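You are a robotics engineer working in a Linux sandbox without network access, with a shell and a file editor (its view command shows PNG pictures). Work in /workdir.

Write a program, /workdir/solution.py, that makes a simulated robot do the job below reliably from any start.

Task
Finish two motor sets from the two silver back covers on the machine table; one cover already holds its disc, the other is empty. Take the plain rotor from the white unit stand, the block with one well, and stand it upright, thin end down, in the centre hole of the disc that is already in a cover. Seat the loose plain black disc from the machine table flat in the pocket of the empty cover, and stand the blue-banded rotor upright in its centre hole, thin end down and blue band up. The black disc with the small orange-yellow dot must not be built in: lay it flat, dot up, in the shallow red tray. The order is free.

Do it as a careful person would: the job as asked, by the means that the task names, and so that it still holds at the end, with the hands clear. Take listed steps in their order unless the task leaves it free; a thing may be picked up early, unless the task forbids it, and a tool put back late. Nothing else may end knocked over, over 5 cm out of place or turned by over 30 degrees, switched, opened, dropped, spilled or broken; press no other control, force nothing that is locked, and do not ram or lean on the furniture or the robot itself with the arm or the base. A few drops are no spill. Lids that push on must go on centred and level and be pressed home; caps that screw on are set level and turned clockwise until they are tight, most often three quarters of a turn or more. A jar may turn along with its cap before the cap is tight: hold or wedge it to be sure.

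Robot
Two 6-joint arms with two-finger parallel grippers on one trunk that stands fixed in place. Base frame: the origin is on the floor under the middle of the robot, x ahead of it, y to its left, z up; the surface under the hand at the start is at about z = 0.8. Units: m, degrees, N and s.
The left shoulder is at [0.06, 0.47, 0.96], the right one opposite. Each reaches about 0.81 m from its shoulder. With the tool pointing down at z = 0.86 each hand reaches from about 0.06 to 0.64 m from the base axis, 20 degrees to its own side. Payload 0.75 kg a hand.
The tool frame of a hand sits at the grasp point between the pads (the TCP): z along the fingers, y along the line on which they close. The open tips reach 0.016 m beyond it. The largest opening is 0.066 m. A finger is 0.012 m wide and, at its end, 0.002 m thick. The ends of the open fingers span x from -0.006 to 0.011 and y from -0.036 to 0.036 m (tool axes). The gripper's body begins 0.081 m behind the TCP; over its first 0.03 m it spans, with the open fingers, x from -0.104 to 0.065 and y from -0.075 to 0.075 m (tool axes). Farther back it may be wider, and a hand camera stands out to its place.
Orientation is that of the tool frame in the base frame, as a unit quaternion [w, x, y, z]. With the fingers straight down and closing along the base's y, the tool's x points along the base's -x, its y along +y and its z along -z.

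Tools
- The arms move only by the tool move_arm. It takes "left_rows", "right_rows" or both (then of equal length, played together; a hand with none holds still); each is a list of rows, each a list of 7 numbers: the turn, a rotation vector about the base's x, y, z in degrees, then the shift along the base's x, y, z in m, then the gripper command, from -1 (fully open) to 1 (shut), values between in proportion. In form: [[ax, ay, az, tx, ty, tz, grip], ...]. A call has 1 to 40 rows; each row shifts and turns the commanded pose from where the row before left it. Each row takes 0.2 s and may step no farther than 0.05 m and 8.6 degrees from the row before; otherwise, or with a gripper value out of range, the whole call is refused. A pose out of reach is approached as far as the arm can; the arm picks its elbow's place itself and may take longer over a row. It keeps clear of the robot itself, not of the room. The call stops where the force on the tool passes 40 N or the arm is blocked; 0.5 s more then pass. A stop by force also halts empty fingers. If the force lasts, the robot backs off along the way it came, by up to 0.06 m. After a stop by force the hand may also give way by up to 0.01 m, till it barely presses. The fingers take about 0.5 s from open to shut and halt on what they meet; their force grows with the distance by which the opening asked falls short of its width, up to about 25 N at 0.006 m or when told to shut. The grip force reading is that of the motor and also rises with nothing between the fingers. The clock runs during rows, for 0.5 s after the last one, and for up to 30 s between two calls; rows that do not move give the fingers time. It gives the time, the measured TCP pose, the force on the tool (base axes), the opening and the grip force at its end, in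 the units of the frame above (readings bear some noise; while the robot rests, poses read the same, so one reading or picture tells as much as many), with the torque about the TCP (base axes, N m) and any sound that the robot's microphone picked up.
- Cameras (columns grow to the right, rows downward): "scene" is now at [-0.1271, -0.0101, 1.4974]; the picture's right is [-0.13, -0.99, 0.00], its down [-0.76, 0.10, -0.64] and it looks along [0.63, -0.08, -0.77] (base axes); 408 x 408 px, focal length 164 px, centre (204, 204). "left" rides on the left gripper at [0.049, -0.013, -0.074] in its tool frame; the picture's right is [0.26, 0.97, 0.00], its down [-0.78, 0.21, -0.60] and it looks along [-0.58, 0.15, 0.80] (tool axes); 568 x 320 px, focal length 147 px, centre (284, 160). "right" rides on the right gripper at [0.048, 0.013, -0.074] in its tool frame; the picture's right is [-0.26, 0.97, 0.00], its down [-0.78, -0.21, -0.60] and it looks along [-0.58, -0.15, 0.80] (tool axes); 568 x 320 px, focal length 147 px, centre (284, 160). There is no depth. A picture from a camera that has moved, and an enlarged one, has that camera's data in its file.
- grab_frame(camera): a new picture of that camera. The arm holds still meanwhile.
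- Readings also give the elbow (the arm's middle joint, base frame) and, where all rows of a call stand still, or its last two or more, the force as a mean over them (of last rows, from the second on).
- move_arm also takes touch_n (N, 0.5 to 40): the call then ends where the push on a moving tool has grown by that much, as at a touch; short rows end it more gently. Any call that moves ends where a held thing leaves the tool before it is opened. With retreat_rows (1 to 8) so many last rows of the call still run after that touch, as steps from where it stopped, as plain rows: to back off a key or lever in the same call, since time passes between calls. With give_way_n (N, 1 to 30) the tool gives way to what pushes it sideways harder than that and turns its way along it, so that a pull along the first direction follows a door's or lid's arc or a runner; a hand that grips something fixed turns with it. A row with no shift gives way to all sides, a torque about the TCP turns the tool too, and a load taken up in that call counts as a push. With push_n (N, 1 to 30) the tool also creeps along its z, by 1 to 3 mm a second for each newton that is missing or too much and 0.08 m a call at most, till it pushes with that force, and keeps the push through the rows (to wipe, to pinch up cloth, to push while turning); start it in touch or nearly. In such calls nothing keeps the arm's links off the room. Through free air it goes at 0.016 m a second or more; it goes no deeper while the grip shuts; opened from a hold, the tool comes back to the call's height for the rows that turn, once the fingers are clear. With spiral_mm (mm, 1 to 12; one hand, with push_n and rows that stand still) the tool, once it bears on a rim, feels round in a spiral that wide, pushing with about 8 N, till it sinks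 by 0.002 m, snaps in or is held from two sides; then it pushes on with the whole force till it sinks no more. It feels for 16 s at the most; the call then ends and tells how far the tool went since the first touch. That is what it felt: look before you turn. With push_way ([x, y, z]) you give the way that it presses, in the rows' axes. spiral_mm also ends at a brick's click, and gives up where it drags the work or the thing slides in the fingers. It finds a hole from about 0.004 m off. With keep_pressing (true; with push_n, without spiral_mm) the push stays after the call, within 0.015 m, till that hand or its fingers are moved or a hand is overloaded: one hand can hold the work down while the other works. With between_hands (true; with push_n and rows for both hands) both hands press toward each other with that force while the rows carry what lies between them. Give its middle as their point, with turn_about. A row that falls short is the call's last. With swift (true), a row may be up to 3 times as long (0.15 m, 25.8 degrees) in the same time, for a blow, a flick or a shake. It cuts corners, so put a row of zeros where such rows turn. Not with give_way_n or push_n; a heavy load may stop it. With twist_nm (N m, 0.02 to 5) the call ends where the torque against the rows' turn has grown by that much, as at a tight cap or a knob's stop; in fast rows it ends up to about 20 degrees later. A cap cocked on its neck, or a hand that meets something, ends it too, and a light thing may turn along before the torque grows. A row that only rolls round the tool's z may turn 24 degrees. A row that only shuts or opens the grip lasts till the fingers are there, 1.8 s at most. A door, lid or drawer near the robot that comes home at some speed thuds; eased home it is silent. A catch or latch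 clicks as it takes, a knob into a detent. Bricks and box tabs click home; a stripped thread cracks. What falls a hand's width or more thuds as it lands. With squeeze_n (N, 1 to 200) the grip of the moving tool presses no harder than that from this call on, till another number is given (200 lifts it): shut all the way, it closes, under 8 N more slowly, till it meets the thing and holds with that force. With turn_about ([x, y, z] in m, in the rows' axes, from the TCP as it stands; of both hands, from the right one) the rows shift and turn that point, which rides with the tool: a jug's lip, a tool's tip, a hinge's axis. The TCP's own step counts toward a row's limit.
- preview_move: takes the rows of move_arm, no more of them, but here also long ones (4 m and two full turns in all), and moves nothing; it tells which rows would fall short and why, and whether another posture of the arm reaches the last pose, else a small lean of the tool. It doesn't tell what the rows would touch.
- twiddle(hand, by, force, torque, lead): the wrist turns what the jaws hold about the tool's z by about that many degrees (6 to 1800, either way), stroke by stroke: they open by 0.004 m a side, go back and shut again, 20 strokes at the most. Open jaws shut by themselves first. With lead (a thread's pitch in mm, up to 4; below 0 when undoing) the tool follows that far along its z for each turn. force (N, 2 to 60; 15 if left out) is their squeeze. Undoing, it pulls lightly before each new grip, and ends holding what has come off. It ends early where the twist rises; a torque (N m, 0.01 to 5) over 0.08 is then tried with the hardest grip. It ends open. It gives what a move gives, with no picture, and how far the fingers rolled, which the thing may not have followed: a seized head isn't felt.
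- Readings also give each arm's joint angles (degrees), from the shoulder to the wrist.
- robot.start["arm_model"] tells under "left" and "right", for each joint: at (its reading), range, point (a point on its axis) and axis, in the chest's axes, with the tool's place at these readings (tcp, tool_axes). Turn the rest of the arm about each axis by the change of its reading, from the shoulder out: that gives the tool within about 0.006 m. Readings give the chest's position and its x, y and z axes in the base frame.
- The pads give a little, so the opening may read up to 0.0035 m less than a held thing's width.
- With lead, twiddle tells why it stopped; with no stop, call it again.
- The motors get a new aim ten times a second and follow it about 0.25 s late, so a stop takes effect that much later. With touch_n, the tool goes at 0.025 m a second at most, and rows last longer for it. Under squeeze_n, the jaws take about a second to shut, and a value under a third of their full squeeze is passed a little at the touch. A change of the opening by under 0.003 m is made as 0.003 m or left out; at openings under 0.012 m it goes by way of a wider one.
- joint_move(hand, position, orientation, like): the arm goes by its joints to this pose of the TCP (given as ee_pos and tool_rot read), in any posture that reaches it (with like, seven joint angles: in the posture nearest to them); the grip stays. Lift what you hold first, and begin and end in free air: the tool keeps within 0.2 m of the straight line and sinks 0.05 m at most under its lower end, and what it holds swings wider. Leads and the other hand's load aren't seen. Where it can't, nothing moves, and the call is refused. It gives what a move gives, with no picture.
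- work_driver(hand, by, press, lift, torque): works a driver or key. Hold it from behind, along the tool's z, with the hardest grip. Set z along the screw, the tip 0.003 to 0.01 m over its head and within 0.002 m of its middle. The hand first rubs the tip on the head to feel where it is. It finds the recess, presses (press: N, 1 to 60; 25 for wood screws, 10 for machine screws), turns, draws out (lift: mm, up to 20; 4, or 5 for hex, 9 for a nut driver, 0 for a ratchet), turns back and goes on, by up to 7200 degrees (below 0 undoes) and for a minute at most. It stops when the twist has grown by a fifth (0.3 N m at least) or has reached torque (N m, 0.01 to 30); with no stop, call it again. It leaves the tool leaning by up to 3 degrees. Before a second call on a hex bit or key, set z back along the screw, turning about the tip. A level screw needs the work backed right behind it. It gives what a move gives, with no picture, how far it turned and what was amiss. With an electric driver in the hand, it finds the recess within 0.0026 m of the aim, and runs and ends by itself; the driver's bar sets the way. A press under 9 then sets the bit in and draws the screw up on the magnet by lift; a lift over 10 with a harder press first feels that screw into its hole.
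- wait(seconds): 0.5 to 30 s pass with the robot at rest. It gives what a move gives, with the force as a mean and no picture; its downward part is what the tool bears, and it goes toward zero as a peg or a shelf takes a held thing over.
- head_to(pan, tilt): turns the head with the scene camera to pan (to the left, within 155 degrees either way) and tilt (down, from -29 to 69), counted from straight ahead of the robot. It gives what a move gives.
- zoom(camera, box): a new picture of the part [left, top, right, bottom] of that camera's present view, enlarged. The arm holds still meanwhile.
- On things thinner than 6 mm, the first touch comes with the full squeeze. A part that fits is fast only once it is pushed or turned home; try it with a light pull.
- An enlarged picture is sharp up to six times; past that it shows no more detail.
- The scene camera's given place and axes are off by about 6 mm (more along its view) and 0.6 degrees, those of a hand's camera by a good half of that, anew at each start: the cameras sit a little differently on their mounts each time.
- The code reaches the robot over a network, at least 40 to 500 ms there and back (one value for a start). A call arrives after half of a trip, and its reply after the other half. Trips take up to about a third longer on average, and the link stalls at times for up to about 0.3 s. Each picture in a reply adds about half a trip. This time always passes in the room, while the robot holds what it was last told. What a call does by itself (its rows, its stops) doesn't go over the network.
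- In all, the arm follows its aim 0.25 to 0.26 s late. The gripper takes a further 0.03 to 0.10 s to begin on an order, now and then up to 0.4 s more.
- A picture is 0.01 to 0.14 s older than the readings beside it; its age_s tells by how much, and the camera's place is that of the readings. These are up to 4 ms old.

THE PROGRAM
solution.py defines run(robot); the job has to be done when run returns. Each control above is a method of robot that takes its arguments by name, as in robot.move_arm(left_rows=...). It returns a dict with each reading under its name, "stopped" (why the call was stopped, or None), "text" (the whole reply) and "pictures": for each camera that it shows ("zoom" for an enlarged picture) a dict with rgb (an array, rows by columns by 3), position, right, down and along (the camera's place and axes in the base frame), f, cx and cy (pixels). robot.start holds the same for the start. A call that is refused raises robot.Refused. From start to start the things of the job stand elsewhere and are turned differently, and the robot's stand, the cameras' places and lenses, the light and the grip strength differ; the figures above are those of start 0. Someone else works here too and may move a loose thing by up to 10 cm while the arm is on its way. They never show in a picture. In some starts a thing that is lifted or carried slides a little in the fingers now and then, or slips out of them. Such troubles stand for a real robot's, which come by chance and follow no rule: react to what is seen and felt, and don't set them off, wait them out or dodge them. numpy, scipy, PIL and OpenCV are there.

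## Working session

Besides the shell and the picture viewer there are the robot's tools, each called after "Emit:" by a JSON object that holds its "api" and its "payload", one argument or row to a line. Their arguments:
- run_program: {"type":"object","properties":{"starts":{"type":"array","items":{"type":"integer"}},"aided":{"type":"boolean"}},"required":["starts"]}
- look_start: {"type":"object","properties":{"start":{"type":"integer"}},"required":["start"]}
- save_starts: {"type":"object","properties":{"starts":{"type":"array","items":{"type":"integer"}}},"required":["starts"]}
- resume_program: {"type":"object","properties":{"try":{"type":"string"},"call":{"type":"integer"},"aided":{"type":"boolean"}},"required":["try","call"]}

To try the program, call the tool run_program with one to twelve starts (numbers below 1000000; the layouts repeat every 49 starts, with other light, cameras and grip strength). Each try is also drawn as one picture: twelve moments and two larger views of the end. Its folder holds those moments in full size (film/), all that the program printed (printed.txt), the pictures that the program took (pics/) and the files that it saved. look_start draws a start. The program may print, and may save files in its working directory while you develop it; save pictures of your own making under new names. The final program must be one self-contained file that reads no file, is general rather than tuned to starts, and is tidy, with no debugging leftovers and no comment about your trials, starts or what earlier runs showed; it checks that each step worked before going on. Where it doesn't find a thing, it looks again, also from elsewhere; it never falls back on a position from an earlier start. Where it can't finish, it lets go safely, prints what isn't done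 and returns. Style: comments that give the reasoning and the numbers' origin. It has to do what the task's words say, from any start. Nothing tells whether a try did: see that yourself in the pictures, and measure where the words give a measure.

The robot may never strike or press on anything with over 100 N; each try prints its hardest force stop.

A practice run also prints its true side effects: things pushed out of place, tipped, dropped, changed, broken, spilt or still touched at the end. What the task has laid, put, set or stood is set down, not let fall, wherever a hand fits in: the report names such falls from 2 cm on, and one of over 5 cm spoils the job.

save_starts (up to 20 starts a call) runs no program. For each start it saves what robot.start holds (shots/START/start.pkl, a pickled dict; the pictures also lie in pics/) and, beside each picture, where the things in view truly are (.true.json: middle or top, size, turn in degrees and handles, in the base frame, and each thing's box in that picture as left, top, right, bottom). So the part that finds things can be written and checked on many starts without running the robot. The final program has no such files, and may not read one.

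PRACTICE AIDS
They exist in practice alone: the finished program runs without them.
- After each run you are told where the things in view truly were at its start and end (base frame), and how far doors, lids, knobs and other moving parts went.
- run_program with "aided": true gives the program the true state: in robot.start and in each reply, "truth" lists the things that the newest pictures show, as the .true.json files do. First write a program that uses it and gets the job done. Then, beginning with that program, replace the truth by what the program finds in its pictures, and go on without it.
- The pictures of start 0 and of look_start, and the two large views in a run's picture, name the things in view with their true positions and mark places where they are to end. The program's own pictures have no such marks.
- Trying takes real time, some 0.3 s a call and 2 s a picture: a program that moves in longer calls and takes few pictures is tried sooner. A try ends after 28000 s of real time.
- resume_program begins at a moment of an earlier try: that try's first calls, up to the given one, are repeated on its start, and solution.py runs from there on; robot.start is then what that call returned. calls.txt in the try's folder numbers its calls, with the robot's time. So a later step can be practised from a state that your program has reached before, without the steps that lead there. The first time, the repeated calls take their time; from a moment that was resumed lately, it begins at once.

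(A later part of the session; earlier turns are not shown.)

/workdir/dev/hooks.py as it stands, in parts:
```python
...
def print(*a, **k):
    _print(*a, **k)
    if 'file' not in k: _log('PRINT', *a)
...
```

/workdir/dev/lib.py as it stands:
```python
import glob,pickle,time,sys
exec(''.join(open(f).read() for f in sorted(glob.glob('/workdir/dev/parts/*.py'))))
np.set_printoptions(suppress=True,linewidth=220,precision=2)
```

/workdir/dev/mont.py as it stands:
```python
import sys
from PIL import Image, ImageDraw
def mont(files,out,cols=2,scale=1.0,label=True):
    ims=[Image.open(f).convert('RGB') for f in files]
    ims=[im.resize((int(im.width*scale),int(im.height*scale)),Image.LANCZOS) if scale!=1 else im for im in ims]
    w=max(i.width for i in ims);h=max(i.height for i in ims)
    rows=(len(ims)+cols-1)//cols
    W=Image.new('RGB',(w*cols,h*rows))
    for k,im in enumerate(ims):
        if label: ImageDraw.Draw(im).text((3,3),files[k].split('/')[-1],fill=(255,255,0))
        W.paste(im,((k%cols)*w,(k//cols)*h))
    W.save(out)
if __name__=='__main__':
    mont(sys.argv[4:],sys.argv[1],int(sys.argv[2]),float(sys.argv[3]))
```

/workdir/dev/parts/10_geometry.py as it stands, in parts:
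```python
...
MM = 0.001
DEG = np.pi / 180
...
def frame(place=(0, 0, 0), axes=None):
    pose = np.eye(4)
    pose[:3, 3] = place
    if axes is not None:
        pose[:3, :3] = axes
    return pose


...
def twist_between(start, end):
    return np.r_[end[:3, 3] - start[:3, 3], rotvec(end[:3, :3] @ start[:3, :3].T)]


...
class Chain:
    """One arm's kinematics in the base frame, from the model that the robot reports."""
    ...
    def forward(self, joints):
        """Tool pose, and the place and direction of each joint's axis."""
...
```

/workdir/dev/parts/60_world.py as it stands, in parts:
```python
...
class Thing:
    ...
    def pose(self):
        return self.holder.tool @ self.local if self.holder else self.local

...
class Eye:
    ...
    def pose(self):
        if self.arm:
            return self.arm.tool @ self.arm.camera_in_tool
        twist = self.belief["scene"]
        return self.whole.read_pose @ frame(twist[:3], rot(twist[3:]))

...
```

Emit:
{"api": "run_program", "payload": {
  "starts": [1,2],
  "aided": true
}}

```text
start 1: the program ran to its end; ended at 303 s after 219 calls; force stops 0; side effects: none; picture: runs/020_start1/film.png
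truly, at the start (base frame, m): rotor middle [0.477, 0.015, 0.912], turned -90.0 degrees; inertia disc bore top [0.415, 0.18, 0.798], turned -102.0 degrees; inertia disc middle [0.308, -0.147, 0.804], turned 114.0 degrees; back cover pocket top [0.461, -0.1, 0.813], turned 173.0 degrees; blue banded rotor middle [0.455, -0.302, 0.82], turned -90.0 degrees; inertia disc bore top [0.308, -0.147, 0.785], turned -63.0 degrees; test disc middle [0.323, 0.053, 0.806], turned 171.0 degrees; red reject tray top [0.742, -0.263, 0.803], turned 2.0 degrees; bench scale middle [0.41, -0.5, 0.809], turned -90.0 degrees; back cover middle [0.461, -0.1, 0.812], turned 175.0 degrees; arbor press ram middle [0.66, -0.5, 1.123], slid to 0.0 (shut 0.0, open 0.039); bench scale tare button middle [0.324, -0.555, 0.819], slid to -0.0 (shut 0.0, open 0.002); top drawer middle [0.436, 0.576, 0.637], slid to 0.0 (shut 0.0, open 0.34); white unit stand middle [0.477, 0.015, 0.834], turned -90.0 degrees; arbor press lever middle [0.666, -0.545, 1.228], turned to -0.0 degrees (shut 0.0, open 90.0); green rack middle [0.595, -0.04, 0.811], turned -90.0 degrees
truly, at the end (base frame, m): rotor middle [0.415, 0.179, 0.88], turned -36.0 degrees; inertia disc bore top [0.415, 0.18, 0.798], turned -102.0 degrees; inertia disc middle [0.462, -0.1, 0.817], turned 131.0 degrees; back cover pocket top [0.461, -0.1, 0.813], turned 173.0 degrees; blue banded rotor middle [0.455, -0.302, 0.82], turned -90.0 degrees; inertia disc bore top [0.462, -0.1, 0.798], turned -46.0 degrees; test disc middle [0.72, -0.266, 0.81], turned 173.0 degrees; red reject tray top [0.742, -0.263, 0.803], turned 2.0 degrees; bench scale middle [0.41, -0.5, 0.809], turned -90.0 degrees; bench scale tare button middle [0.324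, -0.555, 0.819], slid to -0.0 (shut 0.0, open 0.002); arbor press ram middle [0.66, -0.5, 1.123], slid to 0.0 (shut 0.0, open 0.039); gauge measure button middle [0.345, -0.718, 0.842], slid to -0.0 (shut 0.0, open 0.004); inertia disc middle [0.415, 0.18, 0.817], turned -90.0 degrees; back cover middle [0.415, 0.18, 0.812], turned -90.0 degrees; gauge probe middle [0.4, -0.794, 0.955], slid to -0.0 (shut 0.0, open 0.06); arbor press lever middle [0.666, -0.545, 1.228], turned to -0.0 degrees (shut 0.0, open 90.0)
truly, parts that move: arbor press ram slides from 0 (shut) to 39 (open) mm: 0 at the start, 0 to 0 on the way, 0 at the end; bench scale tare button slides from 0 (shut) to 2 (open) mm: -0 at the start, -0 to -0 on the way, -0 at the end; top drawer slides from 0 (shut) to 340 (open) mm: 0 at the start, 0 to 0 on the way, 0 at the end; arbor press lever turns from 0 (shut) to 90 (open) degrees: -0 at the start, -0 to -0 on the way, -0 at the end; gauge measure button slides from 0 (shut) to 4 (open) mm: -0 at the start, -0 to -0 on the way, -0 at the end; gauge probe slides from 0 (shut) to 60 (open) mm: -0 at the start, -0 to -0 on the way, -0 at the end; press power switch turns from 0 (shut) to 90 (open) degrees: 90 at the start, 90 to 90 on the way, 90 at the end; index button slides from 0 (shut) to 4 (open) mm: -0 at the start, -0 to -0 on the way, -0 at the end
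no hand can take the plain disc
no hand can take the plain disc
no hand can take the plain disc
no hand can take the plain disc
no hand can take the plain disc
no hand can take the plain disc
no hand can take the plain disc
no hand can take the plain disc
no hand can take the plain disc
Not done: the plain disc is not seen in place in the empty cover.
Not done: the blue-banded rotor is not seen in place in the plain disc.

start 2: the program ran to its end; ended at 400 s after 228 calls; force stops 0; side effects: none; picture: runs/020_start2/film.png
truly, at the start (base frame, m): rotor middle [0.527, 0.015, 0.912], turned -90.0 degrees; inertia disc bore top [0.465, 0.18, 0.798], turned -102.0 degrees; inertia disc middle [0.361, -0.124, 0.804], turned -177.0 degrees; back cover pocket top [0.493, -0.156, 0.813], turned -45.0 degrees; blue banded rotor middle [0.505, -0.303, 0.82], turned -90.0 degrees; inertia disc bore top [0.361, -0.124, 0.785], turned 6.0 degrees; test disc middle [0.386, 0.077, 0.806], turned -63.0 degrees; red reject tray top [0.76, -0.339, 0.803], turned -2.0 degrees; back cover middle [0.493, -0.156, 0.812], turned -43.0 degrees; bench scale middle [0.46, -0.5, 0.809], turned -90.0 degrees; white unit stand middle [0.527, 0.015, 0.834], turned -90.0 degrees; bench scale tare button middle [0.374, -0.555, 0.819], slid to -0.0 (shut 0.0, open 0.002); top drawer middle [0.486, 0.576, 0.637], slid to 0.0 (shut 0.0, open 0.34); green rack middle [0.645, -0.04, 0.811], turned -90.0 degrees
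truly, at the end (base frame, m): rotor middle [0.464, 0.179, 0.88], turned 27.0 degrees; inertia disc bore top [0.465, 0.18, 0.798], turned -102.0 degrees; inertia disc middle [0.494, -0.157, 0.817], turned -177.0 degrees; back cover pocket top [0.495, -0.158, 0.813], turned -45.0 degrees; blue banded rotor middle [0.495, -0.157, 0.88], turned 47.0 degrees; inertia disc bore top [0.494, -0.157, 0.798], turned 6.0 degrees; test disc middle [0.739, -0.338, 0.81], turned -75.0 degrees; red reject tray top [0.76, -0.339, 0.803], turned -2.0 degrees; bench scale tare button middle [0.374, -0.555, 0.819], slid to -0.0 (shut 0.0, open 0.002); bench scale middle [0.46, -0.5, 0.809], turned -90.0 degrees; gauge measure button middle [0.395, -0.718, 0.842], slid to -0.0 (shut 0.0, open 0.004); inertia disc middle [0.465, 0.18, 0.817], turned -90.0 degrees; back cover middle [0.465, 0.18, 0.812], turned -90.0 degrees; arbor press ram middle [0.71, -0.5, 1.123], slid to 0.0 (shut 0.0, open 0.039); back cover middle [0.495, -0.158, 0.812], turned -43.0 degrees; press power switch middle [0.626, 0.2, 0.844], turned to 90.0 degrees (shut 0.0, open 90.0)
truly, parts that move: bench scale tare button slides from 0 (shut) to 2 (open) mm: -0 at the start, -0 to -0 on the way, -0 at the end; top drawer slides from 0 (shut) to 340 (open) mm: 0 at the start, 0 to 0 on the way, 0 at the end; gauge measure button slides from 0 (shut) to 4 (open) mm: -0 at the start, -0 to -0 on the way, -0 at the end; gauge probe slides from 0 (shut) to 60 (open) mm: -0 at the start, -0 to -0 on the way, -0 at the end; arbor press ram slides from 0 (shut) to 39 (open) mm: 0 at the start, 0 to 0 on the way, 0 at the end; arbor press lever turns from 0 (shut) to 90 (open) degrees: -0 at the start, -0 to -0 on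 the way, -0 at the end; index button slides from 0 (shut) to 4 (open) mm: -0 at the start, -0 to -0 on the way, -0 at the end; back button slides from 0 (shut) to 4 (open) mm: -0 at the start, -0 to -0 on the way, -0 at the end
the right camera does not show the blue-banded rotor where it should be
the right camera does not show the plain disc where it should be
the right camera does not show the plain disc where it should be
```

```bash
cd /workdir/dev; cat > lg.sh <<'E'
#!/bin/bash
# lg.sh RUN_startS [from] [to]
cat /workdir/runs/$1/log.txt | sed 's/  */ /g; s/\[ /[/g; s/ \]/]/g; s/blue-banded/blue/; s/ true \[[^]]*\]//; s/\.\([] ]\)/\1/g; s/ [0-9.]*s$//' | cut -c1-170 | sed -n "${2:-1},${3:-\$}p"
E
./lg.sh 020_start1 | grep -n "TAKE plain disc"; ./lg.sh 020_start1 | awk '/SET plain disc/{f=1} f' | head -48
```

```text
130: 198.7 c106 TAKE plain disc right lean 5
 220.7 c119 SET plain disc
 224.5 c120 line miss [1.5 1.3 1.7 0.4 -0.2] F [6 8 -3] over -4.3
 224.5 c121 v053 right plain disc HELD ok f415 sup 1.00 n 92 sur 0.1 err [0.1 -3.9 -0.2] tilt 0.6/0
 224.5 c121 relieved q [52 17.5 107 1.1 50.7 9.2] over -4.3 limit 10.7
 230.2 c122 travel right to [463.6 -104.2 875.2] miss [-1.9 -0.2 -3 0 1 -0.2] q [41.2 40.3 64.3 4.2 71.2 -18.6] zero [0 -0.5 1.5 -1.1 -1.4 -0.9]
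 230.2 c123 v054 right plain disc HELD ok f415 sup 0.76 n 71 sur 0.4 err [2 -3.9 0.1] tilt 0.8/1
 230.2 c124 v055 right plain disc HELD ok f403 sup 0.71 n 32 sur 0.3 err [2 -3.9 0] tilt 0.8/1
 230.2 c124 v056 right empty cover ok f403 sup 0.73 n 27 sur 2.3 err [2.8 -3.8 -0] tilt 0.1/0
 230.2 c125 v057 right plain disc HELD FAIL f617 None err [2 -4.5 1.4] tilt 0.5/1
 230.2 c125 v058 right stand ok f617 sup 0.97 n 34 sur 1.4 err [4.5 -4.2 0.1] tilt 0.2/0
 230.2 c126 v059 right plain disc HELD FAIL f646 None err [2.9 -5.1 1.3] tilt 0.4/1
 230.2 c126 v060 right dotted disc ok f646 sup 0.62 n 40 sur 2.1 err [0.8 -5.3 1] tilt 0.4/0
 234.6 c127 line miss [-0.6 -2.2 -0.6 0 -0.2] F [-7 -7 -6] over -1.7
 234.6 c128 v061 right plain disc HELD ok f415 sup 0.70 n 64 sur 0.8 err [2.4 -4.5 1.2] tilt 0.3/1
 234.6 c129 v062 right plain disc HELD ok f345 sup 0.69 n 51 sur 0.6 err [2.4 -4.5 0.2] tilt 0.3/1
 234.6 c129 v063 right empty cover ok f345 sup 0.76 n 25 sur 1.1 err [3.8 -4 -0.3] tilt 0.1/0
 237.5 c130 edge miss [1.1 -0.5 3.9 -0 0.2] F [1 0 -2]
 239.1 c131 edge miss [-1.2 -1.8 -1.1 -0.8 0.9] F [-8 -8 -6]
 240.7 c132 edge miss [0.4 -0.2 1.8 -0.5 0.6] F [12 12 -1]
 242.3 c133 edge miss [-0.3 -1.2 2.5 -1.2 1.3] F [-11 -10 -5]
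 243.9 c134 jaws 66 -> 66.0
 247.3 c135 line miss [-1.1 -1.4 0.1 -0.4 0.3] F [-12 -10 -5] over -2.5
 247.3 c136 v064 right empty cover ok f357 sup 0.76 n 54 sur 0.4 err [3.5 -3.7 -0.3] tilt 0.1/0
 247.3 c137 v065 right plain disc ok f754 sup 0.72 n 44 sur 2.0 err [3.7 -3.9 1.2] tilt 4.8/0
 247.3 c137 PRINT no hand can take the plain disc
 256.6 c138 travel right to [330 -440 1040] miss [5.6 -1.1 -1.8 -0.5 0.9 -0.1] q [6.3 -14.2 108.5 0.7 87.2 7.4] zero [-0.1 -0.5 1.5 -1.1 -1.5 -1]
 256.6 c138 fingers right True [-5 1.3 2 0.1 -0.1 0]
 256.6 c138 fingers left True [-3.3 -0.5 -3.6 -0 0 -0]
 256.6 c147 v066 scene stand ok f1050 sup 1.00 n 80 sur 0.9 err [3.9 -4.5 0.1] tilt 0.2/0
 256.6 c147 v067 scene tray ok f1050 sup 1.00 n 78 sur 1.1 err [2.6 -6.3 0.2] tilt 0.2/0
 256.6 c147 v068 scene filled cover ok f1050 sup 0.81 n 47 sur 0.7 err [5.1 -3.9 -0.4] tilt 0.1/0
 256.6 c147 v069 scene empty cover ok f1050 sup 0.85 n 61 sur 0.4 err [3.1 -4.1 -0.3] tilt 0.1/0
 256.6 c147 v070 scene plain disc ok f1050 sup 0.80 n 49 sur 0.6 err [2.8 -4.2 1.1] tilt 5.0/0
 256.6 c147 v071 scene dotted disc ok f1050 sup 0.87 n 90 sur 0.5 err [-0.2 -5.3 1.2] tilt 0.3/0
 256.6 c147 v072 scene plain rotor ok f1050 sup 0.76 n 99 sur 2.0 err [6.1 -3.7 -1.1] tilt 0.3/0
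 256.6 c147 v073 scene blue rotor ok f1050 sup 0.69 n 137 sur 0.6 err [0.8 -4.8 -0.4] tilt 90.0/90
 256.6 c147 STOCK done [1, 1, 0, 0]
 256.6 c147 PRINT no hand can take the plain disc
 256.6 c147 fingers right True [-5 1.3 2 0.1 -0.1 0]
 256.6 c147 fingers left True [-3.3 -0.5 -3.6 0 0.1 -0]
 256.6 c156 v074 scene stand ok f1050 sup 1.00 n 80 sur 0.6 err [4 -4.5 0.1] tilt 0.2/0
 256.6 c156 v075 scene tray ok f1050 sup 1.00 n 78 sur 0.8 err [2.5 -6 0.2] tilt 0.2/0
 256.6 c156 v076 scene filled cover ok f1050 sup 0.83 n 48 sur 0.5 err [5.2 -3.9 -0.4] tilt 0.1/0
 256.6 c156 v077 scene empty cover ok f1050 sup 0.88 n 63 sur 1.1 err [3.1 -4.6 -0.3] tilt 0.1/0
 256.6 c156 v078 scene plain disc ok f1050 sup 0.80 n 49 sur 0.2 err [2.8 -4.3 1.2] tilt 5.0/0
 256.6 c156 v079 scene dotted disc ok f1050 sup 0.87 n 90 sur 0.3 err [-0.8 -5.2 1.4] tilt 0.3/0
 256.6 c156 v080 scene plain rotor ok f1050 sup 0.76 n 100 sur 0.9 err [6.2 -3.6 -1.1] tilt 0.2/0
 256.6 c156 v081 scene blue rotor ok f1050 sup 0.68 n 135 sur 0.4 err [0.9 -4.9 -0.4] tilt 89.9/90
```

```bash
cd /workdir/dev; ./lg.sh 020_start2 | awk '/TAKE blue/{f=1} f' | grep -v "scene.* ok " | head -120
```

```text
 204.4 c106 TAKE blue rotor right lean 65
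 207.5 c107 jaws 54 -> 54.0
 211.7 c108 travel right to [505.8 -295.4 914.6] miss [1.4 -1.7 -0.5 -0.8 -0.4 -0.8] q [18 47.2 47.5 5.3 111.6 19.7] zero [0.4 -0.3 0.6 1.7 -2.9 -0.6]
 211.7 c108 fingers right True [-2.2 -0.3 -2.2 0.1 -0.2 -0.2]
 211.7 c109 v051 right blue rotor ok f316 sup 0.78 n 138 sur 1.4 err [8.2 7.5 -0.2] tilt 89.9/90
 211.7 c110 v052 right plain disc ok f736 sup 0.70 n 40 sur 1.2 err [5.5 7.7 0.7] tilt 0.2/0
 211.7 c111 v053 right empty cover ok f716 sup 0.88 n 38 sur 1.4 err [5.2 8.2 -0.1] tilt 0.1/0
 216.2 c112 line miss [-0.6 -0.1 1.2 0 -0.3] F [0 0 -2] over -2.3
 216.2 c113 v054 right blue rotor FAIL f243 None err [140 6.3 -0.2] tilt 89.9/90
 216.2 c114 v055 right blue rotor FAIL f181 sup 0.11 n 18 sur 2.5 err [140 6.3 -0.2] tilt 89.9/90
 216.2 c114 PRINT the right camera does not show the blue rotor where it should be
 225.7 c115 travel right to [330 -440 1040] miss [5.7 -0.5 0.7 0 1.2 -0] q [5.7 -14.1 108.8 -1.8 89.2 7] zero [0.3 -0.3 0.5 2 -2.7 -0.9]
 225.7 c115 fingers right True [-2.1 -0.3 -2.1 0.1 -0.2 -0.2]
 225.7 c115 fingers left True [3.3 -0.2 -1.6 -0 0.1 -0.2]
 225.7 c122 find blue rotor BlueRotor err [8.2 4.3 -0.1] tilt 90.1/90
 225.7 c122 STOCK done [1, 1, 1, 0]
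 225.7 c122 TAKE blue rotor right lean 60
 237.7 c123 jaws 54 -> 54.0
 242.8 c124 travel right to [375.4 -293.9 914.5] miss [-4.9 0.5 4.6 -0.7 -0.9 -0.2] q [18.4 18.6 97.4 18 88.5 40.5] zero [0.3 -0.3 0.5 1.9 -2.8 -1]
 242.8 c124 fingers right True [-2.1 -0.3 -2.1 0.1 -0.2 -0.2]
 242.8 c125 v063 right blue rotor ok f328 sup 0.77 n 137 sur 1.4 err [7.7 4.2 -0.3] tilt 90.1/90
 246.0 c126 line miss [0.7 -0.9 -1.2 -0.1 -0.2] F [-1 0 0] over -4.6
 246.0 c127 v064 right blue rotor ok f238 sup 0.74 n 126 sur 0.3 err [7.5 4.3 -0.3] tilt 90.1/90
 249.6 c128 line miss [-0.3 1.1 -1.1 0.1 0.2] F [7 3 -2] over -4.4
 249.6 c129 v065 right blue rotor ok f170 sup 0.72 n 113 sur 0.6 err [7.5 4.4 -0.2] tilt 90.1/90
 252.1 c130 jaws 0 -> 39.5
 252.1 c131 v066 right blue rotor HELD ok f160 sup 0.73 n 97 sur 0.1 err [7.6 4.8 -0.2] tilt 90.0/90
 252.1 c131 taken; grip error [-0.7 0 -0.7 0.2 0.2 -0]
 252.1 c131 SET blue rotor
 256.4 c132 line miss [0.3 -1.5 3.1 -0.2 -0.4] F [6 2 -8] over -2.4
 256.4 c133 v067 right blue rotor HELD ok f165 sup 0.79 n 106 sur 3.5 err [6.7 4.5 -0.9] tilt 97.4/98
 256.4 c133 relieved q [17.6 24.3 100.3 19 80.9 36.1] over -2.4 limit 10.7
 265.5 c134 travel right to [497.2 -155.9 917.3] miss [1.3 1.9 1.1 0.9 0.5 0.6] q [18.8 28.7 103.9 93.4 54 -126.4] zero [0.3 -0.2 0.3 2 -2.6 -1]
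 265.5 c135 v068 right blue rotor HELD ok f171 sup 0.69 n 93 sur 0.7 err [4.1 8.5 1.3] tilt 1.0/1
 265.5 c135 PRINT the right camera does not show the plain disc where it should be
 265.5 c140 find plain disc MISSING
 265.5 c147 find plain disc SeatedDisc err [5.9 6.9 0.4] tilt 0.1/0
 265.5 c147 SET blue rotor
 265.5 c148 v069 right blue rotor HELD ok f170 sup 0.70 n 95 sur 0.2 err [3.1 7.5 0.3] tilt 1.1/1
 265.5 c148 relieved q [18.8 28.7 103.9 93.4 54 -126.4] over -0.7 limit 10.7
 274.4 c149 travel right to [497.4 -155.7 916.9] miss [2.8 3.1 9.5 0.9 -0.7 0.8] q [18.8 28.3 103.9 95 54.6 -128.4] zero [0.3 -0.2 0.3 2 -2.6 -1]
 274.4 c150 v070 right blue rotor HELD ok f170 sup 0.73 n 98 sur 0.2 err [3.5 8.8 1.4] tilt 1.0/2
 274.4 c150 PRINT the right camera does not show the plain disc where it should be
 274.4 c155 find plain disc MISSING
 274.4 c162 find plain disc SeatedDisc err [5.9 6.9 0.4] tilt 0.1/0
 274.4 c162 ASIDE blue rotor
 274.4 c162 relieved q [18.8 28.3 103.9 95 54.6 -128.4] over -0.7 limit 10.7
 290.6 c163 travel right to [335.6 -42.6 860.6] miss [-4.8 -1.4 -2.6 -1.1 1.3 0.1] q [61.2 27.3 93.3 -16.5 46.3 -138.9] zero [0.3 -0.2 0.3 2 -2.6 -1]
 292.6 c164 line miss [-3.7 -0.6 0.8 -0.7 1.2] F [8 15 -9] over -0.5
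 295.2 c165 line miss [-0.3 -0.7 5 0.1 -0.1] F [-2 -3 -8] over -0.5
 296.9 c166 jaws 54 -> 53.5
 300.1 c167 line miss [-3.4 -5.4 -6.3 -1.4 0.7] F [-2 -1 -2] over -3.9
 307.8 c168 travel right to [330 -440 1040] miss [4.8 -2.5 -1.8 0.1 -0.6 -0.6] q [5.4 -15.6 110.7 -2 86.9 7.3] zero [0.3 -0.2 0.3 2 -2.6 -1]
 307.8 c168 fingers right True [-2 -0.2 -2.2 0.1 -0.3 -0.2]
 307.8 c168 fingers left True [3.3 -0.2 -1.6 -0 0.1 -0.2]
 307.8 c175 STOCK done [1, 1, 1, 0]
 307.8 c175 TAKE blue rotor right lean 55
 313.3 c176 jaws 54 -> 53.5
 320.7 c177 travel right to [336.4 -45.3 914.7] miss [-6.4 -1 2 -1.4 0.5 0.1] q [65 17.7 101.5 -36.4 40.1 -121.1] zero [0.3 -0.2 0.3 2 -2.6 -1]
 320.7 c177 fingers right True [-2 -0.2 -2.2 0.1 -0.3 -0.2]
 320.7 c178 v079 right blue rotor ok f322 sup 0.74 n 129 sur 2.1 err [3.1 2.8 -1.5] tilt 90.6/90
 320.7 c179 v080 right plain disc ok f336 sup 0.66 n 40 sur 1.2 err [5.4 7 0.5] tilt 0.1/0
 320.7 c180 v081 right empty cover ok f493 sup 0.77 n 51 sur 1.4 err [5.5 6.9 -0.1] tilt 0.2/0
 325.0 c181 line miss [-3.5 -3.3 -1.4 -0.6 1] F [2 2 -3] over -4.3
 325.0 c182 v082 right blue rotor ok f238 sup 0.76 n 130 sur 0.4 err [2.9 3.2 -1.7] tilt 90.6/90
 327.1 c183 edge miss [-1.8 -4 -2.2 -0.7 1.2] F [0 -2 -2]
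 328.8 c184 edge miss [-1 -2.8 -1.5 -0.6 0.9] F [0 0 -1]
 330.4 c185 edge miss [-0.9 -2.8 -1.4 -0.6 0.9] F [0 2 -1]
 332.0 c186 edge miss [-1.4 -1.9 -1.4 -0.6 0.9] F [0 1 -2]
 333.6 c187 edge miss [-1.3 -2.2 -1.3 -0.6 1] F [-2 -5 -3]
 335.4 c188 edge miss [-1 -2 -1 -0.6 0.9] F [3 7 0]
 338.4 c189 line miss [-2.7 -3.6 -2.4 -0.6 1] F [-1 -2 -3] over -4.1
 338.4 c190 v083 right blue rotor ok f166 sup 0.77 n 117 sur 0.6 err [2.7 3.4 -1.6] tilt 90.4/90
 340.6 c191 edge miss [-2 -3.3 -4.5 -0.8 1.4] F [0 -3 -2]
 342.2 c192 edge miss [-2.3 -2 -1.7 -0.8 1.3] F [0 1 -1]
 343.8 c193 edge miss [-2.7 -1.9 -1.9 -0.8 1.4] F [2 5 -2]
 345.4 c194 edge miss [-2.4 -1.7 -1.6 -0.8 1.3] F [3 7 -1]
 347.0 c195 edge miss [-2.7 -1.7 -1.8 -0.8 1.4] F [4 10 -1]
 348.6 c196 edge miss [-2.8 -1.9 -1.9 -0.8 1.4] F [5 12 -3]
 350.2 c197 jaws 0 -> 39.3
 350.2 c198 v084 right blue rotor HELD ok f154 sup 0.79 n 101 sur 0.7 err [2.8 3.4 -1.7] tilt 90.3/90
 350.2 c198 taken; grip error [1.8 0.4 3.4 -2.2 -2 0]
 350.2 c198 SET blue rotor
 354.4 c199 line miss [-0.8 -1.5 3.4 -0.1 0.2] F [0 -2 -11] over -1.1
 354.4 c200 v085 right blue rotor HELD ok f159 sup 0.77 n 98 sur 0.3 err [1.9 3.9 -2.4] tilt 90.5/90
 354.4 c200 relieved q [64.7 23.4 104.1 -41.9 34.8 -116.8] over -1.1 limit 10.7
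 365.4 c202 travel right to [498.2 -150.6 921.9] miss [-0.1 -7.2 -8.7 -1.4 1.6 -0.9] q [21.2 25.2 101.9 75.5 44.2 -109.4] zero [0.4 -0.2 0.1 1.9 -2.5 -1]
 365.4 c203 v086 right blue rotor HELD ok f159 sup 0.64 n 89 sur 5.5 err [4 10.2 1.9] tilt 3.3/2
 365.4 c204 v087 right blue rotor HELD ok f286 sup 0.63 n 49 sur 2.0 err [4 10.2 1.8] tilt 3.1/2
 365.4 c204 v088 right plain disc FAIL f286 sup 0.41 n 15 sur 1.7 err [5.8 7 0.5] tilt 0.2/0
 365.4 c205 v089 right blue rotor HELD ok f260 sup 0.67 n 57 sur 1.6 err [4 10.1 1.8] tilt 3.0/2
 365.4 c205 v090 right plain disc ok f260 sup 0.79 n 23 sur 3.3 err [1.9 3.3 0.8] tilt 0.2/0
 365.4 c206 v091 right blue rotor HELD ok f536 sup 0.79 n 41 sur 1.6 err [3 8.6 -1.9] tilt 4.0/2
 365.4 c206 v092 right empty cover ok f536 sup 0.93 n 25 sur 3.2 err [5.3 6.8 -0.3] tilt 0.2/0
 365.4 c207 v093 right blue rotor HELD ok f695 sup 0.90 n 19 sur 2.6 err [5.7 9.1 -0.1] tilt 3.3/2
 365.4 c207 v094 right stand ok f695 sup 0.54 n 20 sur 1.6 err [3.3 7.4 0] tilt 0.1/0
 370.6 c208 line miss [-3.8 -9.9 -6.6 -1.2 1.5] F [3 1 -10] over -0.8
 370.6 c209 v095 right blue rotor HELD ok f162 sup 0.71 n 99 sur 0.4 err [5.7 8.4 -0.1] tilt 2.4/1
 370.6 c210 v096 right blue rotor HELD ok f296 sup 0.67 n 52 sur 1.2 err [5.7 8.3 -0.2] tilt 2.2/1
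 370.6 c210 v097 right plain disc ok f296 sup 0.59 n 17 sur 0.6 err [5 6 1.1] tilt 0.2/0
 373.4 c211 edge miss [-0.1 -0.7 0.7 0.1 0.2] F [2 1 -11]
 375.0 c212 edge miss [0 0.9 0.5 -0.3 -0.5] F [4 1 -11]
 376.6 c213 edge miss [0.6 -0.2 0.5 -0.3 -0.3] F [4 1 -9]
 378.3 c214 edge miss [0.5 -0.7 0.2 -0.2 0.2] F [8 2 -9]
 379.9 c215 edge miss [0.5 0.1 0.4 -0.2 0.1] F [2 1 -9]
 381.5 c216 edge miss [0.4 0.1 -0.4 -0.4 0.5] F [-1 1 -10]
 384.1 c217 line miss [1.8 0.6 2.5 0.3 -0.1] F [-2 0 -10] over -0.6
 385.7 c218 jaws 54 -> 54.2
 389.4 c219 line miss [0.1 -1.2 -5.6 -0.3 0.5] F [8 2 -2] over -4.4
 389.4 c220 v098 right blue rotor ok f257 sup 0.67 n 103 sur 0.9 err [4.7 7.7 -0.3] tilt 1.0/0
 396.8 c221 travel right to [330 -440 1040] miss [0.7 3.7 -1.9 0.9 0.3 0.7] q [6.1 -15.8 110.8 -1 87.9 6.6] zero [0.3 -0.2 0.3 2 -2.8 -1]
 396.8 c221 fingers right True [-2.1 -0.2 -2.4 0.1 -0.1 -0.2]
 396.8 c221 fingers left True [3.3 -0.2 -1.6 -0 0.1 -0.2]
 396.8 c228 STOCK done [1, 1, 1, 1]
 396.8 c228 END real 539 cpu 45
```

```bash
cd /workdir/dev; cat > t18.py <<'E'
from lib import *
M=pickle.load(open(f'../runs/{sys.argv[1]}/moves.pkl','rb'))
for m in M:
    if int(sys.argv[2])<=m['call']<=int(sys.argv[3]):
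        print(m['call'],'step',(m['path'][-1]-m['path'][0])/DEG,'miss',(m['after']-m['path'][-1])/DEG,'lead',(m['aim']-m['path'][-1])/DEG)
E
python3 t18.py 020_start2 148 212 | sed 's/  */ /g'; sed -n 160,166p ../runs/020_start2/calls.txt | cut -c1-250
```

```text
149 step [ 0.02 -0.24 1.27 2.22 -0.24 -2.8 ] miss [-0.02 -0.17 -1.27 -0.63 0.82 0.79] lead [ 0.11 -3.73 -0.95 1.25 0.49 -0.56]
163 step [ 42.25 -1.27 -10.21 -112.79 -9.76 -9.48] miss [ 0.16 0.31 -0.43 1.27 1.48 -1.03] lead [-0.01 -0.13 -0.08 0.81 -0.97 -1.08]
164 step [-0.11 2.27 1.51 -2.77 -4.96 2.54] miss [ 0.08 -0. -0.59 1.59 1.64 -1.64] lead [-0.15 -0.46 0.34 0.52 -1.16 -0.81]
165 step [ 0. 1.59 0.96 -2.66 -3.34 2.95] miss [ 0.15 -0.62 0.01 -0.33 0.74 0.18] lead [-0.07 -0.47 0.94 -1.07 -1.91 0.83]
167 step [ 0.1 -4.19 -2.11 1.8 6.24 -1.74] miss [ 0.09 0.27 0.58 0.09 0.75 -0.06] lead [ 0.01 -1.83 0.6 -0.31 -1.3 0.3 ]
168 step [-55.45 -42.8 17.16 16.42 40.1 144.23] miss [-0.64 0.49 -0.11 -0.03 -0.96 -0.04] lead [-0.29 -0.25 0.82 -0.4 -1.3 0.89]
177 step [ 58.7 33.68 -8.83 -35.3 -48.97 -127.28] miss [ 0.76 -0.32 -0.44 1.17 2.11 -1.21] lead [ 0.62 -0. 0.13 -0.96 -0.75 0.39]
181 step [ -0.68 5.82 3.66 -10.23 -8.61 10.89] miss [ 0.12 -0.27 0.22 1.83 0.8 -1.5 ] lead [-0.42 0.29 1.37 -1.79 -1.7 1.77]
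183 step [ 0. 0.33 -0.64 -0.96 0. 0.6 ] miss [-0.1 -0.11 0.26 1.46 0.63 -1.4 ] lead [-0.4 0.56 0.34 -1.79 -1.5 1.77]
184 step [ 0. 0. 0. -1.54 -1.07 0.51] miss [-0.13 -0.02 -0. 1.36 0.55 -1.3 ] lead [-0.4 -0.58 0.64 -1.81 -1.7 1.78]
185 step [ 0. 0. 0. -0.95 -0.73 0.47] miss [-0.01 -0.01 0. 0.94 0.73 -1.08] lead [-0.4 -0.58 0.64 -1.81 -1.81 1.78]
186 step [ 0. 0. 0. -0.91 -0.74 0.53] miss [ 0.02 0. -0.02 1.11 0.54 -1.03] lead [-0.4 -0.58 0.64 -1.81 -1.84 1.78]
187 step [ 0. 0. 0. -1.08 -0.49 0.86] miss [-0.02 -0.02 -0.02 1.18 0.59 -1.05] lead [-0.4 -0.58 0.64 -1.81 -1.84 1.78]
188 step [ 0. 0. 0. -1.06 -0.57 0.8 ] miss [-0.01 0.01 -0.05 0.96 0.58 -0.81] lead [-0.4 -0.58 0.64 -1.81 -1.84 1.78]
189 step [ 0.67 5.4 0.68 -11.33 -3.01 14.35] miss [-0.06 -0.17 0.3 2.22 0.3 -2.15] lead [-0.26 0.6 0.65 -1.81 -1.84 1.78]
191 step [ 0. 0.47 -0.77 -0.56 0. 0.27] miss [-0.02 0.29 0.07 1.65 0.43 -1.17] lead [-0.33 0.77 0.19 -1.81 -1.5 1.78]
192 step [ 0. -0.36 0. -1.45 -0.51 0.46] miss [-0.01 0.01 -0.01 1.86 0.32 -1.55] lead [-0.33 -1.77 0.61 -1.81 -1.84 1.78]
193 step [ 0. 0. 0. -1.73 -0.36 1.03] miss [ 0.01 0. -0.02 2.02 0.36 -1.64] lead [-0.33 -0.6 0.61 -1.81 -1.84 1.78]
194 step [ 0. 0. 0. -1.92 -0.32 1.25] miss [-0.04 -0.03 0.04 1.72 0.19 -1.56] lead [-0.33 -0.6 0.61 -1.81 -1.84 1.78]
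195 step [ 0. 0. 0. -1.7 -0.27 1.21] miss [-0.02 -0.01 0.03 1.83 0.18 -1.79] lead [-0.33 -0.6 0.61 -1.81 -1.84 1.78]
196 step [ 0. 0. 0. -1.86 -0.25 1.4 ] miss [-0.01 -0.02 0.05 1.83 0.24 -1.81] lead [-0.33 -0.6 0.61 -1.81 -1.84 1.78]
199 step [ 0.08 -4.9 -1.16 7.28 4.47 -8.19] miss [-0.04 -0.59 0.05 1.03 0.52 -0.9 ] lead [-0.3 -3.72 -0.35 -1.5 -1.3 1.22]
202 step [-42.88 1.44 -2.59 119.14 9.66 5.51] miss [-0.59 0.36 0.31 -1.74 -0.25 1.88] lead [-0.33 0.02 0.03 -0.94 -1.21 1.5 ]
208 step [-0.19 0.97 0.2 4.4 2.32 -4.27] miss [-0.69 -0.08 0.61 -1.99 -0.01 1.88] lead [-0.46 -0.34 0.5 -0.62 -0.8 1.22]
211 step [ 0.52 0.3 0. 3.55 0. -3.2 ] miss [ 0.07 -0.15 0.05 -0.17 -0.3 0.39] lead [ 0.5 -0.26 -0.57 1.37 -1.11 -0.66]
212 step [ 0.1 0. 0. 0. 0. -0.49] miss [ 0.23 -0.02 -0.03 -0.07 -0.29 -0.19] lead [ 0.43 -1.78 -0.57 1.23 -1.11 -1.05]
160 279.8 s zoom
161 280.3 s zoom
162 280.7 s zoom
163 290.6 s move_arm
164 292.6 s move_arm
165 295.2 s move_arm
166 296.9 s move_arm
```

```bash
cd /workdir/dev; python3 mont.py /tmp/m.png 2 1 ../runs/020_start1/v065.png ../runs/020_start1/v056.png ../runs/020_start2/v068.png ../runs/020_start2/v086.png ../runs/020_start2/v088.png ../runs/020_start2/v097.png
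```

```text
(no output)
```

View /tmp/m.png

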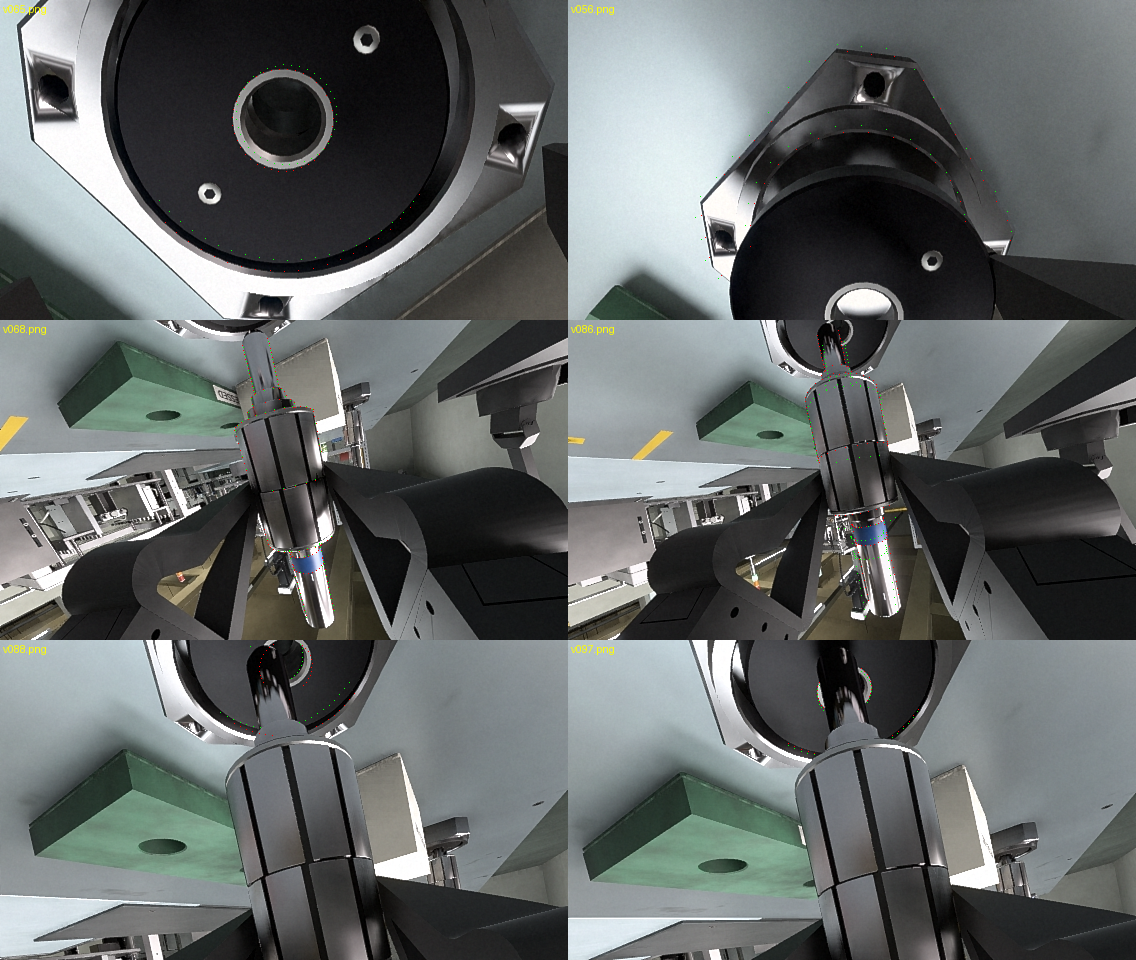

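```bash
cd /workdir; cat > solution.py <<'E'
def run(robot):
    print(robot.start["text"][:1500])
    r = robot.preview_move(right_rows=[[1,-2,0,0,0,0,-0.6]])
    print(r["text"][:600])
E
```

```text
(no output)
```

Emit:
{"api": "resume_program", "payload": {
  "try": "020_start2",
  "call": 186
}}

```text
start 2: the program ran to its end; ended at 332 s after 1 calls; force stops 0; side effects: none; picture: runs/021_start2/film.png
truly, at the start (base frame, m): rotor middle [0.527, 0.015, 0.912], turned -90.0 degrees; inertia disc bore top [0.465, 0.18, 0.798], turned -102.0 degrees; inertia disc middle [0.361, -0.124, 0.804], turned -177.0 degrees; back cover pocket top [0.493, -0.156, 0.813], turned -45.0 degrees; blue banded rotor middle [0.505, -0.303, 0.82], turned -90.0 degrees; inertia disc bore top [0.361, -0.124, 0.785], turned 6.0 degrees; test disc middle [0.386, 0.077, 0.806], turned -63.0 degrees; red reject tray top [0.76, -0.339, 0.803], turned -2.0 degrees; back cover middle [0.493, -0.156, 0.812], turned -43.0 degrees; bench scale middle [0.46, -0.5, 0.809], turned -90.0 degrees; white unit stand middle [0.527, 0.015, 0.834], turned -90.0 degrees; bench scale tare button middle [0.374, -0.555, 0.819], slid to -0.0 (shut 0.0, open 0.002); top drawer middle [0.486, 0.576, 0.637], slid to 0.0 (shut 0.0, open 0.34); green rack middle [0.645, -0.04, 0.811], turned -90.0 degrees
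truly, at the end (base frame, m): rotor middle [0.464, 0.179, 0.88], turned 27.0 degrees; inertia disc bore top [0.465, 0.18, 0.798], turned -102.0 degrees; inertia disc middle [0.493, -0.157, 0.817], turned -177.0 degrees; back cover pocket top [0.495, -0.158, 0.813], turned -45.0 degrees; blue banded rotor middle [0.328, -0.052, 0.82], turned 119.0 degrees; inertia disc bore top [0.493, -0.157, 0.798], turned 6.0 degrees; test disc middle [0.739, -0.338, 0.81], turned -75.0 degrees; red reject tray top [0.76, -0.339, 0.803], turned -2.0 degrees; back cover middle [0.495, -0.158, 0.812], turned -43.0 degrees; white unit stand middle [0.527, 0.015, 0.834], turned -90.0 degrees; inertia disc middle [0.465, 0.18, 0.817], turned -90.0 degrees; back cover middle [0.465, 0.18, 0.812], turned -90.0 degrees; green rack middle [0.645, -0.04, 0.811], turned -90.0 degrees; red emergency stop middle [0.665, 0.145, 0.858], slid to 0.0 (shut 0.0, open 0.008); press power switch middle [0.626, 0.2, 0.844], turned to 90.0 degrees (shut 0.0, open 90.0); top drawer middle [0.486, 0.576, 0.637], slid to 0.0 (shut 0.0, open 0.34)
truly, parts that move: bench scale tare button slides from 0 (shut) to 2 (open) mm: -0 at the start, -0 to -0 on the way, -0 at the end; top drawer slides from 0 (shut) to 340 (open) mm: 0 at the start, 0 to 0 on the way, 0 at the end; gauge measure button slides from 0 (shut) to 4 (open) mm: -0 at the start, -0 to -0 on the way, -0 at the end; gauge probe slides from 0 (shut) to 60 (open) mm: -0 at the start, -0 to -0 on the way, -0 at the end; arbor press ram slides from 0 (shut) to 39 (open) mm: 0 at the start, 0 to 0 on the way, 0 at the end; arbor press lever turns from 0 (shut) to 90 (open) degrees: -0 at the start, -0 to -0 on the way, -0 at the end; red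 emergency stop slides from 0 (shut) to 8 (open) mm: 0 at the start, 0 to 0 on the way, 0 at the end; press power switch turns from 0 (shut) to 90 (open) degrees: 90 at the start, 90 to 90 on the way, 90 at the end
clock: 332.0
left_ee_pos: [0.3361, 0.4405, 1.0388]
left_tool_rot: [0.02, -0.012, 1.0, 0.011]
left_ft_force: [-0.2, 0.1, 0.6]
left_wrist_torque: [0.0, 0.01, -0.03]
left_gripper_width: 0.0542
left_gripper_force: 0.1
left_joint angles: [7.2, -16.6, 0.0, 111.6, -1.5, 82.9, 8.6]
left_elbow: [0.0321, 0.4739, 1.2649]
right_ee_pos: [0.3419, -0.0576, 0.8606]
right_tool_rot: [-0.034, 0.917, 0.269, 0.294]
right_ft_force: [0.9, 0.2, -0.9]
right_wrist_torque: [0.37, 0.13, 0.11]
right_gripper_width: 0.0535
right_gripper_force: 0.1
right_joint angles: [64.2, 23.4, 0.0, 105.0, -44.3, 32.2, -114.4]
right_elbow: [0.1359, -0.3131, 1.2121]
right joints allow a turn about the tool's z of: [290.0, -60.0]
chest position: [-0.0, -0.0001, 0.9599]
chest axes: [[1.0, 0.0, 0.0], [0.0, 1.0, 0.0], [0.0, 0.0, 1.0]]
head pan, tilt: [-16.7, 48.7]
every row is in reach
```

```bash
cd /workdir/dev; cat > t19.py <<'E'
from lib import *
S=pickle.load(open('../runs/020_start2/start.pkl','rb'));C=Chain(S,'right')
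q=np.radians([64.2, 23.4, 105.0, -44.3, 32.2, -114.4]);w,x,y,z=[-0.034, 0.917, 0.269, 0.294]
P=frame([0.3419, -0.0576, 0.8606],Rotation.from_quat([x,y,z,w]).as_matrix())
print(twist_between(C.pose(q),P)/np.repeat([MM,DEG],3)); print(C.forward(q)[1], P)
M=pickle.load(open('../runs/020_start2/moves.pkl','rb'))
for m in M:
    if m['side']=='right':
        d=twist_between(C.pose(m['after']),C.pose(m['aim']));R=C.pose(m['after'])[:3,:3]
        print(m['call'],m['mass'],(m['after']/DEG).round(),'base',(d[3:]/DEG).round(1),'tool',(R.T@d[3:]/DEG).round(1),'mm',(d[:3]/MM).round())
E
python3 t19.py | sed 's/  */ /g' | awk 'NR<12 || NR%2==0'
```

```text
[ 0.05 0.07 0.16 -0.05 -0.02 -0.04]
[[ 0.06 -0.47 0.91]
 [ 0.06 -0.47 0.96]
 [ 0.14 -0.31 1.21]
 [ 0.2 -0.17 1.09]
 [ 0.24 -0.1 1.03]
 [ 0.29 -0.08 0.94]] [[ 0.68 0.51 0.52 0.34]
 [ 0.47 -0.85 0.22 -0.06]
 [ 0.56 0.1 -0.82 0.86]
 [ 0. 0. 0. 1. ]]
1 0 [ 6. -16. 111. 1. 86. 6.] base [-0.3 -0.7 0.1] tool [ 0.3 -0.7 -0.1] mm [-2. -1. 0.]
46 0 [ 66. 41. 68. -28. 44. 51.] base [ 0.4 -0.4 -0.2] tool [-0. -0.6 0.2] mm [2. 8. 2.]
53 0 [ 65. 48. 65. -31. 42. 51.] base [ 2.8 -1.4 -0.3] tool [-1.2 -2.6 1.3] mm [ 5. 9. 35.]
56 0 [ 65. 50. 65. -31. 41. 51.] base [ 1.2 -0.5 -0.2] tool [-0.5 -1.1 0.6] mm [ 3. 5. 15.]
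60 0.15 [ 64. 47. 63. -28. 46. 48.] base [ 3. -1.6 -0. ] tool [-1.4 -2.9 1.1] mm [ 3. 8. 39.]
65 0.15 [10. 59. 44. 4. 45. -9.] base [-0.6 -1.3 -0.1] tool [ 0.8 -1.1 -0.4] mm [5. 2. 8.]
69 0.15 [ 10. 60. 43. 4. 45. -10.] base [-0.2 -1.3 -0.1] tool [ 0.6 -1.2 -0.2] mm [6. 2. 7.]
71 0.15 [ 10. 59. 43. 4. 46. -10.] base [-0.1 -1.8 -0.4] tool [ 0.8 -1.6 0.1] mm [ 5. 1. 20.]
74 0 [ 10. 56. 41. 4. 49. -10.] base [-0.1 -3.4 -0.6] tool [ 1.4 -3.2 -0.1] mm [ 6. -0. 38.]
81 0 [ 49. 24. 103. -3. 41. 6.] base [-0.8 -0.1 -0.2] tool [0.7 0.5 0. ] mm [ 1. -1. -7.]
85 0 [ 49. 26. 104. -3. 39. 5.] base [ 0.1 -0.7 -0.1] tool [ 0.4 -0.6 -0. ] mm [2. 3. 5.]
90 0.15 [ 35. 33. 79. 2. 56. -11.] base [-0.3 -0.7 -0.3] tool [ 0.7 -0.3 0.2] mm [ 5. 3. -0.]
98 0.15 [ 35. 35. 80. 2. 53. -11.] base [-0.2 -0.5 -0. ] tool [ 0.5 -0.2 -0.1] mm [ 2. 2. -1.]
100 0.15 [ 35. 35. 80. 2. 52. -12.] base [ 0.6 -1.3 -0.1] tool [ 0.5 -1.3 -0. ] mm [ 3. 3. 13.]
102 0.15 [ 35. 36. 81. 2. 52. -12.] base [-0.5 -0.7 0.3] tool [ 0.8 -0.2 -0.4] mm [ 3. 2. -2.]
108 0 [ 18. 47. 47. 5. 112. 20.] base [-0.1 -0.1 -0.2] tool [ 0. -0.1 0.3] mm [ 2. 1. -1.]
115 0 [ 6. -14. 109. -2. 89. 7.] base [-0.5 -1. 0.2] tool [ 0.5 -1. -0.2] mm [-2. -1. -0.]
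126 0 [ 18. 25. 100. 19. 81. 37.] base [0.3 1. 0.2] tool [ 0.3 1. -0.1] mm [ 0. 1. -7.]
132 0.65 [ 18. 24. 100. 19. 81. 36.] base [ 1.3 -2.4 -0.1] tool [-2. -1.6 -0.9] mm [ 9. 3. 17.]
149 0.65 [ 19. 28. 104. 95. 55. -128.] base [ 1.9 -3.9 -0.9] tool [ 2. -2.7 -2.9] mm [ 3. 1. 34.]
164 0.65 [ 61. 30. 94. -18. 43. -138.] base [ 2. -1.3 0.3] tool [1.1 2.1 0.1] mm [4. 3. 2.]
167 0 [ 62. 27. 94. -18. 48. -137.] base [ 3.6 -1.9 0.4] tool [2.2 3.4 0.6] mm [ 5. 9. 20.]
177 0 [ 65. 18. 101. -36. 40. -121.] base [ 1.7 -1.1 1.1] tool [ 1.3 1.9 -0.3] mm [ 3. 6. -1.]
183 0 [ 64. 23. 105. -44. 33. -113.] base [ 1.6 -1. 0.3] tool [0.9 1.7 0.4] mm [ 5. 5. -2.]
185 0 [ 64. 23. 105. -44. 32. -114.] base [ 2.6 -1. 0.4] tool [1.6 2.2 0.8] mm [4. 5. 5.]
187 0 [ 64. 23. 105. -44. 32. -115.] base [ 2.4 -1.2 0.5] tool [1.4 2.3 0.5] mm [4. 4. 5.]
189 0 [ 65. 29. 106. -53. 30. -102.] base [ 1.5 -0.6 0.7] tool [1.2 1.3 0.1] mm [ 2. 4. -4.]
192 0 [ 65. 29. 105. -52. 30. -104.] base [ 3.4 -1.6 0.8] tool [2. 3.1 0.8] mm [ 5. 7. 16.]
194 0 [ 65. 29. 105. -52. 30. -105.] base [ 2.3 -1. 0.6] tool [1.4 2.1 0.5] mm [3. 5. 6.]
196 0 [ 65. 29. 105. -52. 30. -106.] base [ 2.4 -1. 0.5] tool [1.4 2.2 0.7] mm [4. 5. 6.]
202 0.65 [ 21. 25. 102. 75. 44. -109.] base [ 0.3 -1.1 -0.7] tool [ 1.2 -0.6 -0.4] mm [4. 2. 5.]
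211 0.65 [ 21. 26. 103. 81. 46. -115.] base [ 0.8 -1.4 -0.6] tool [ 1.1 -1.1 -0.7] mm [5. 5. 7.]
213 0.65 [ 21. 26. 103. 81. 46. -115.] base [ 1.2 -2.3 -1.4] tool [ 2.2 -1.7 -0.9] mm [ 8. 2. 21.]
215 0.65 [ 21. 26. 103. 81. 45. -114.] base [ 1.1 -2.6 -0.9] tool [ 1.9 -1.7 -1.5] mm [ 6. 3. 20.]
217 0.65 [ 21. 30. 103. 85. 47. -121.] base [ 0.5 -1.3 -0.7] tool [ 1.2 -0.8 -0.7] mm [7. 2. 5.]
221 0 [ 6. -16. 111. -1. 88. 7.] base [-0.6 -0.9 -0.3] tool [ 0.6 -0.9 0.3] mm [-0. -2. 1.]
```

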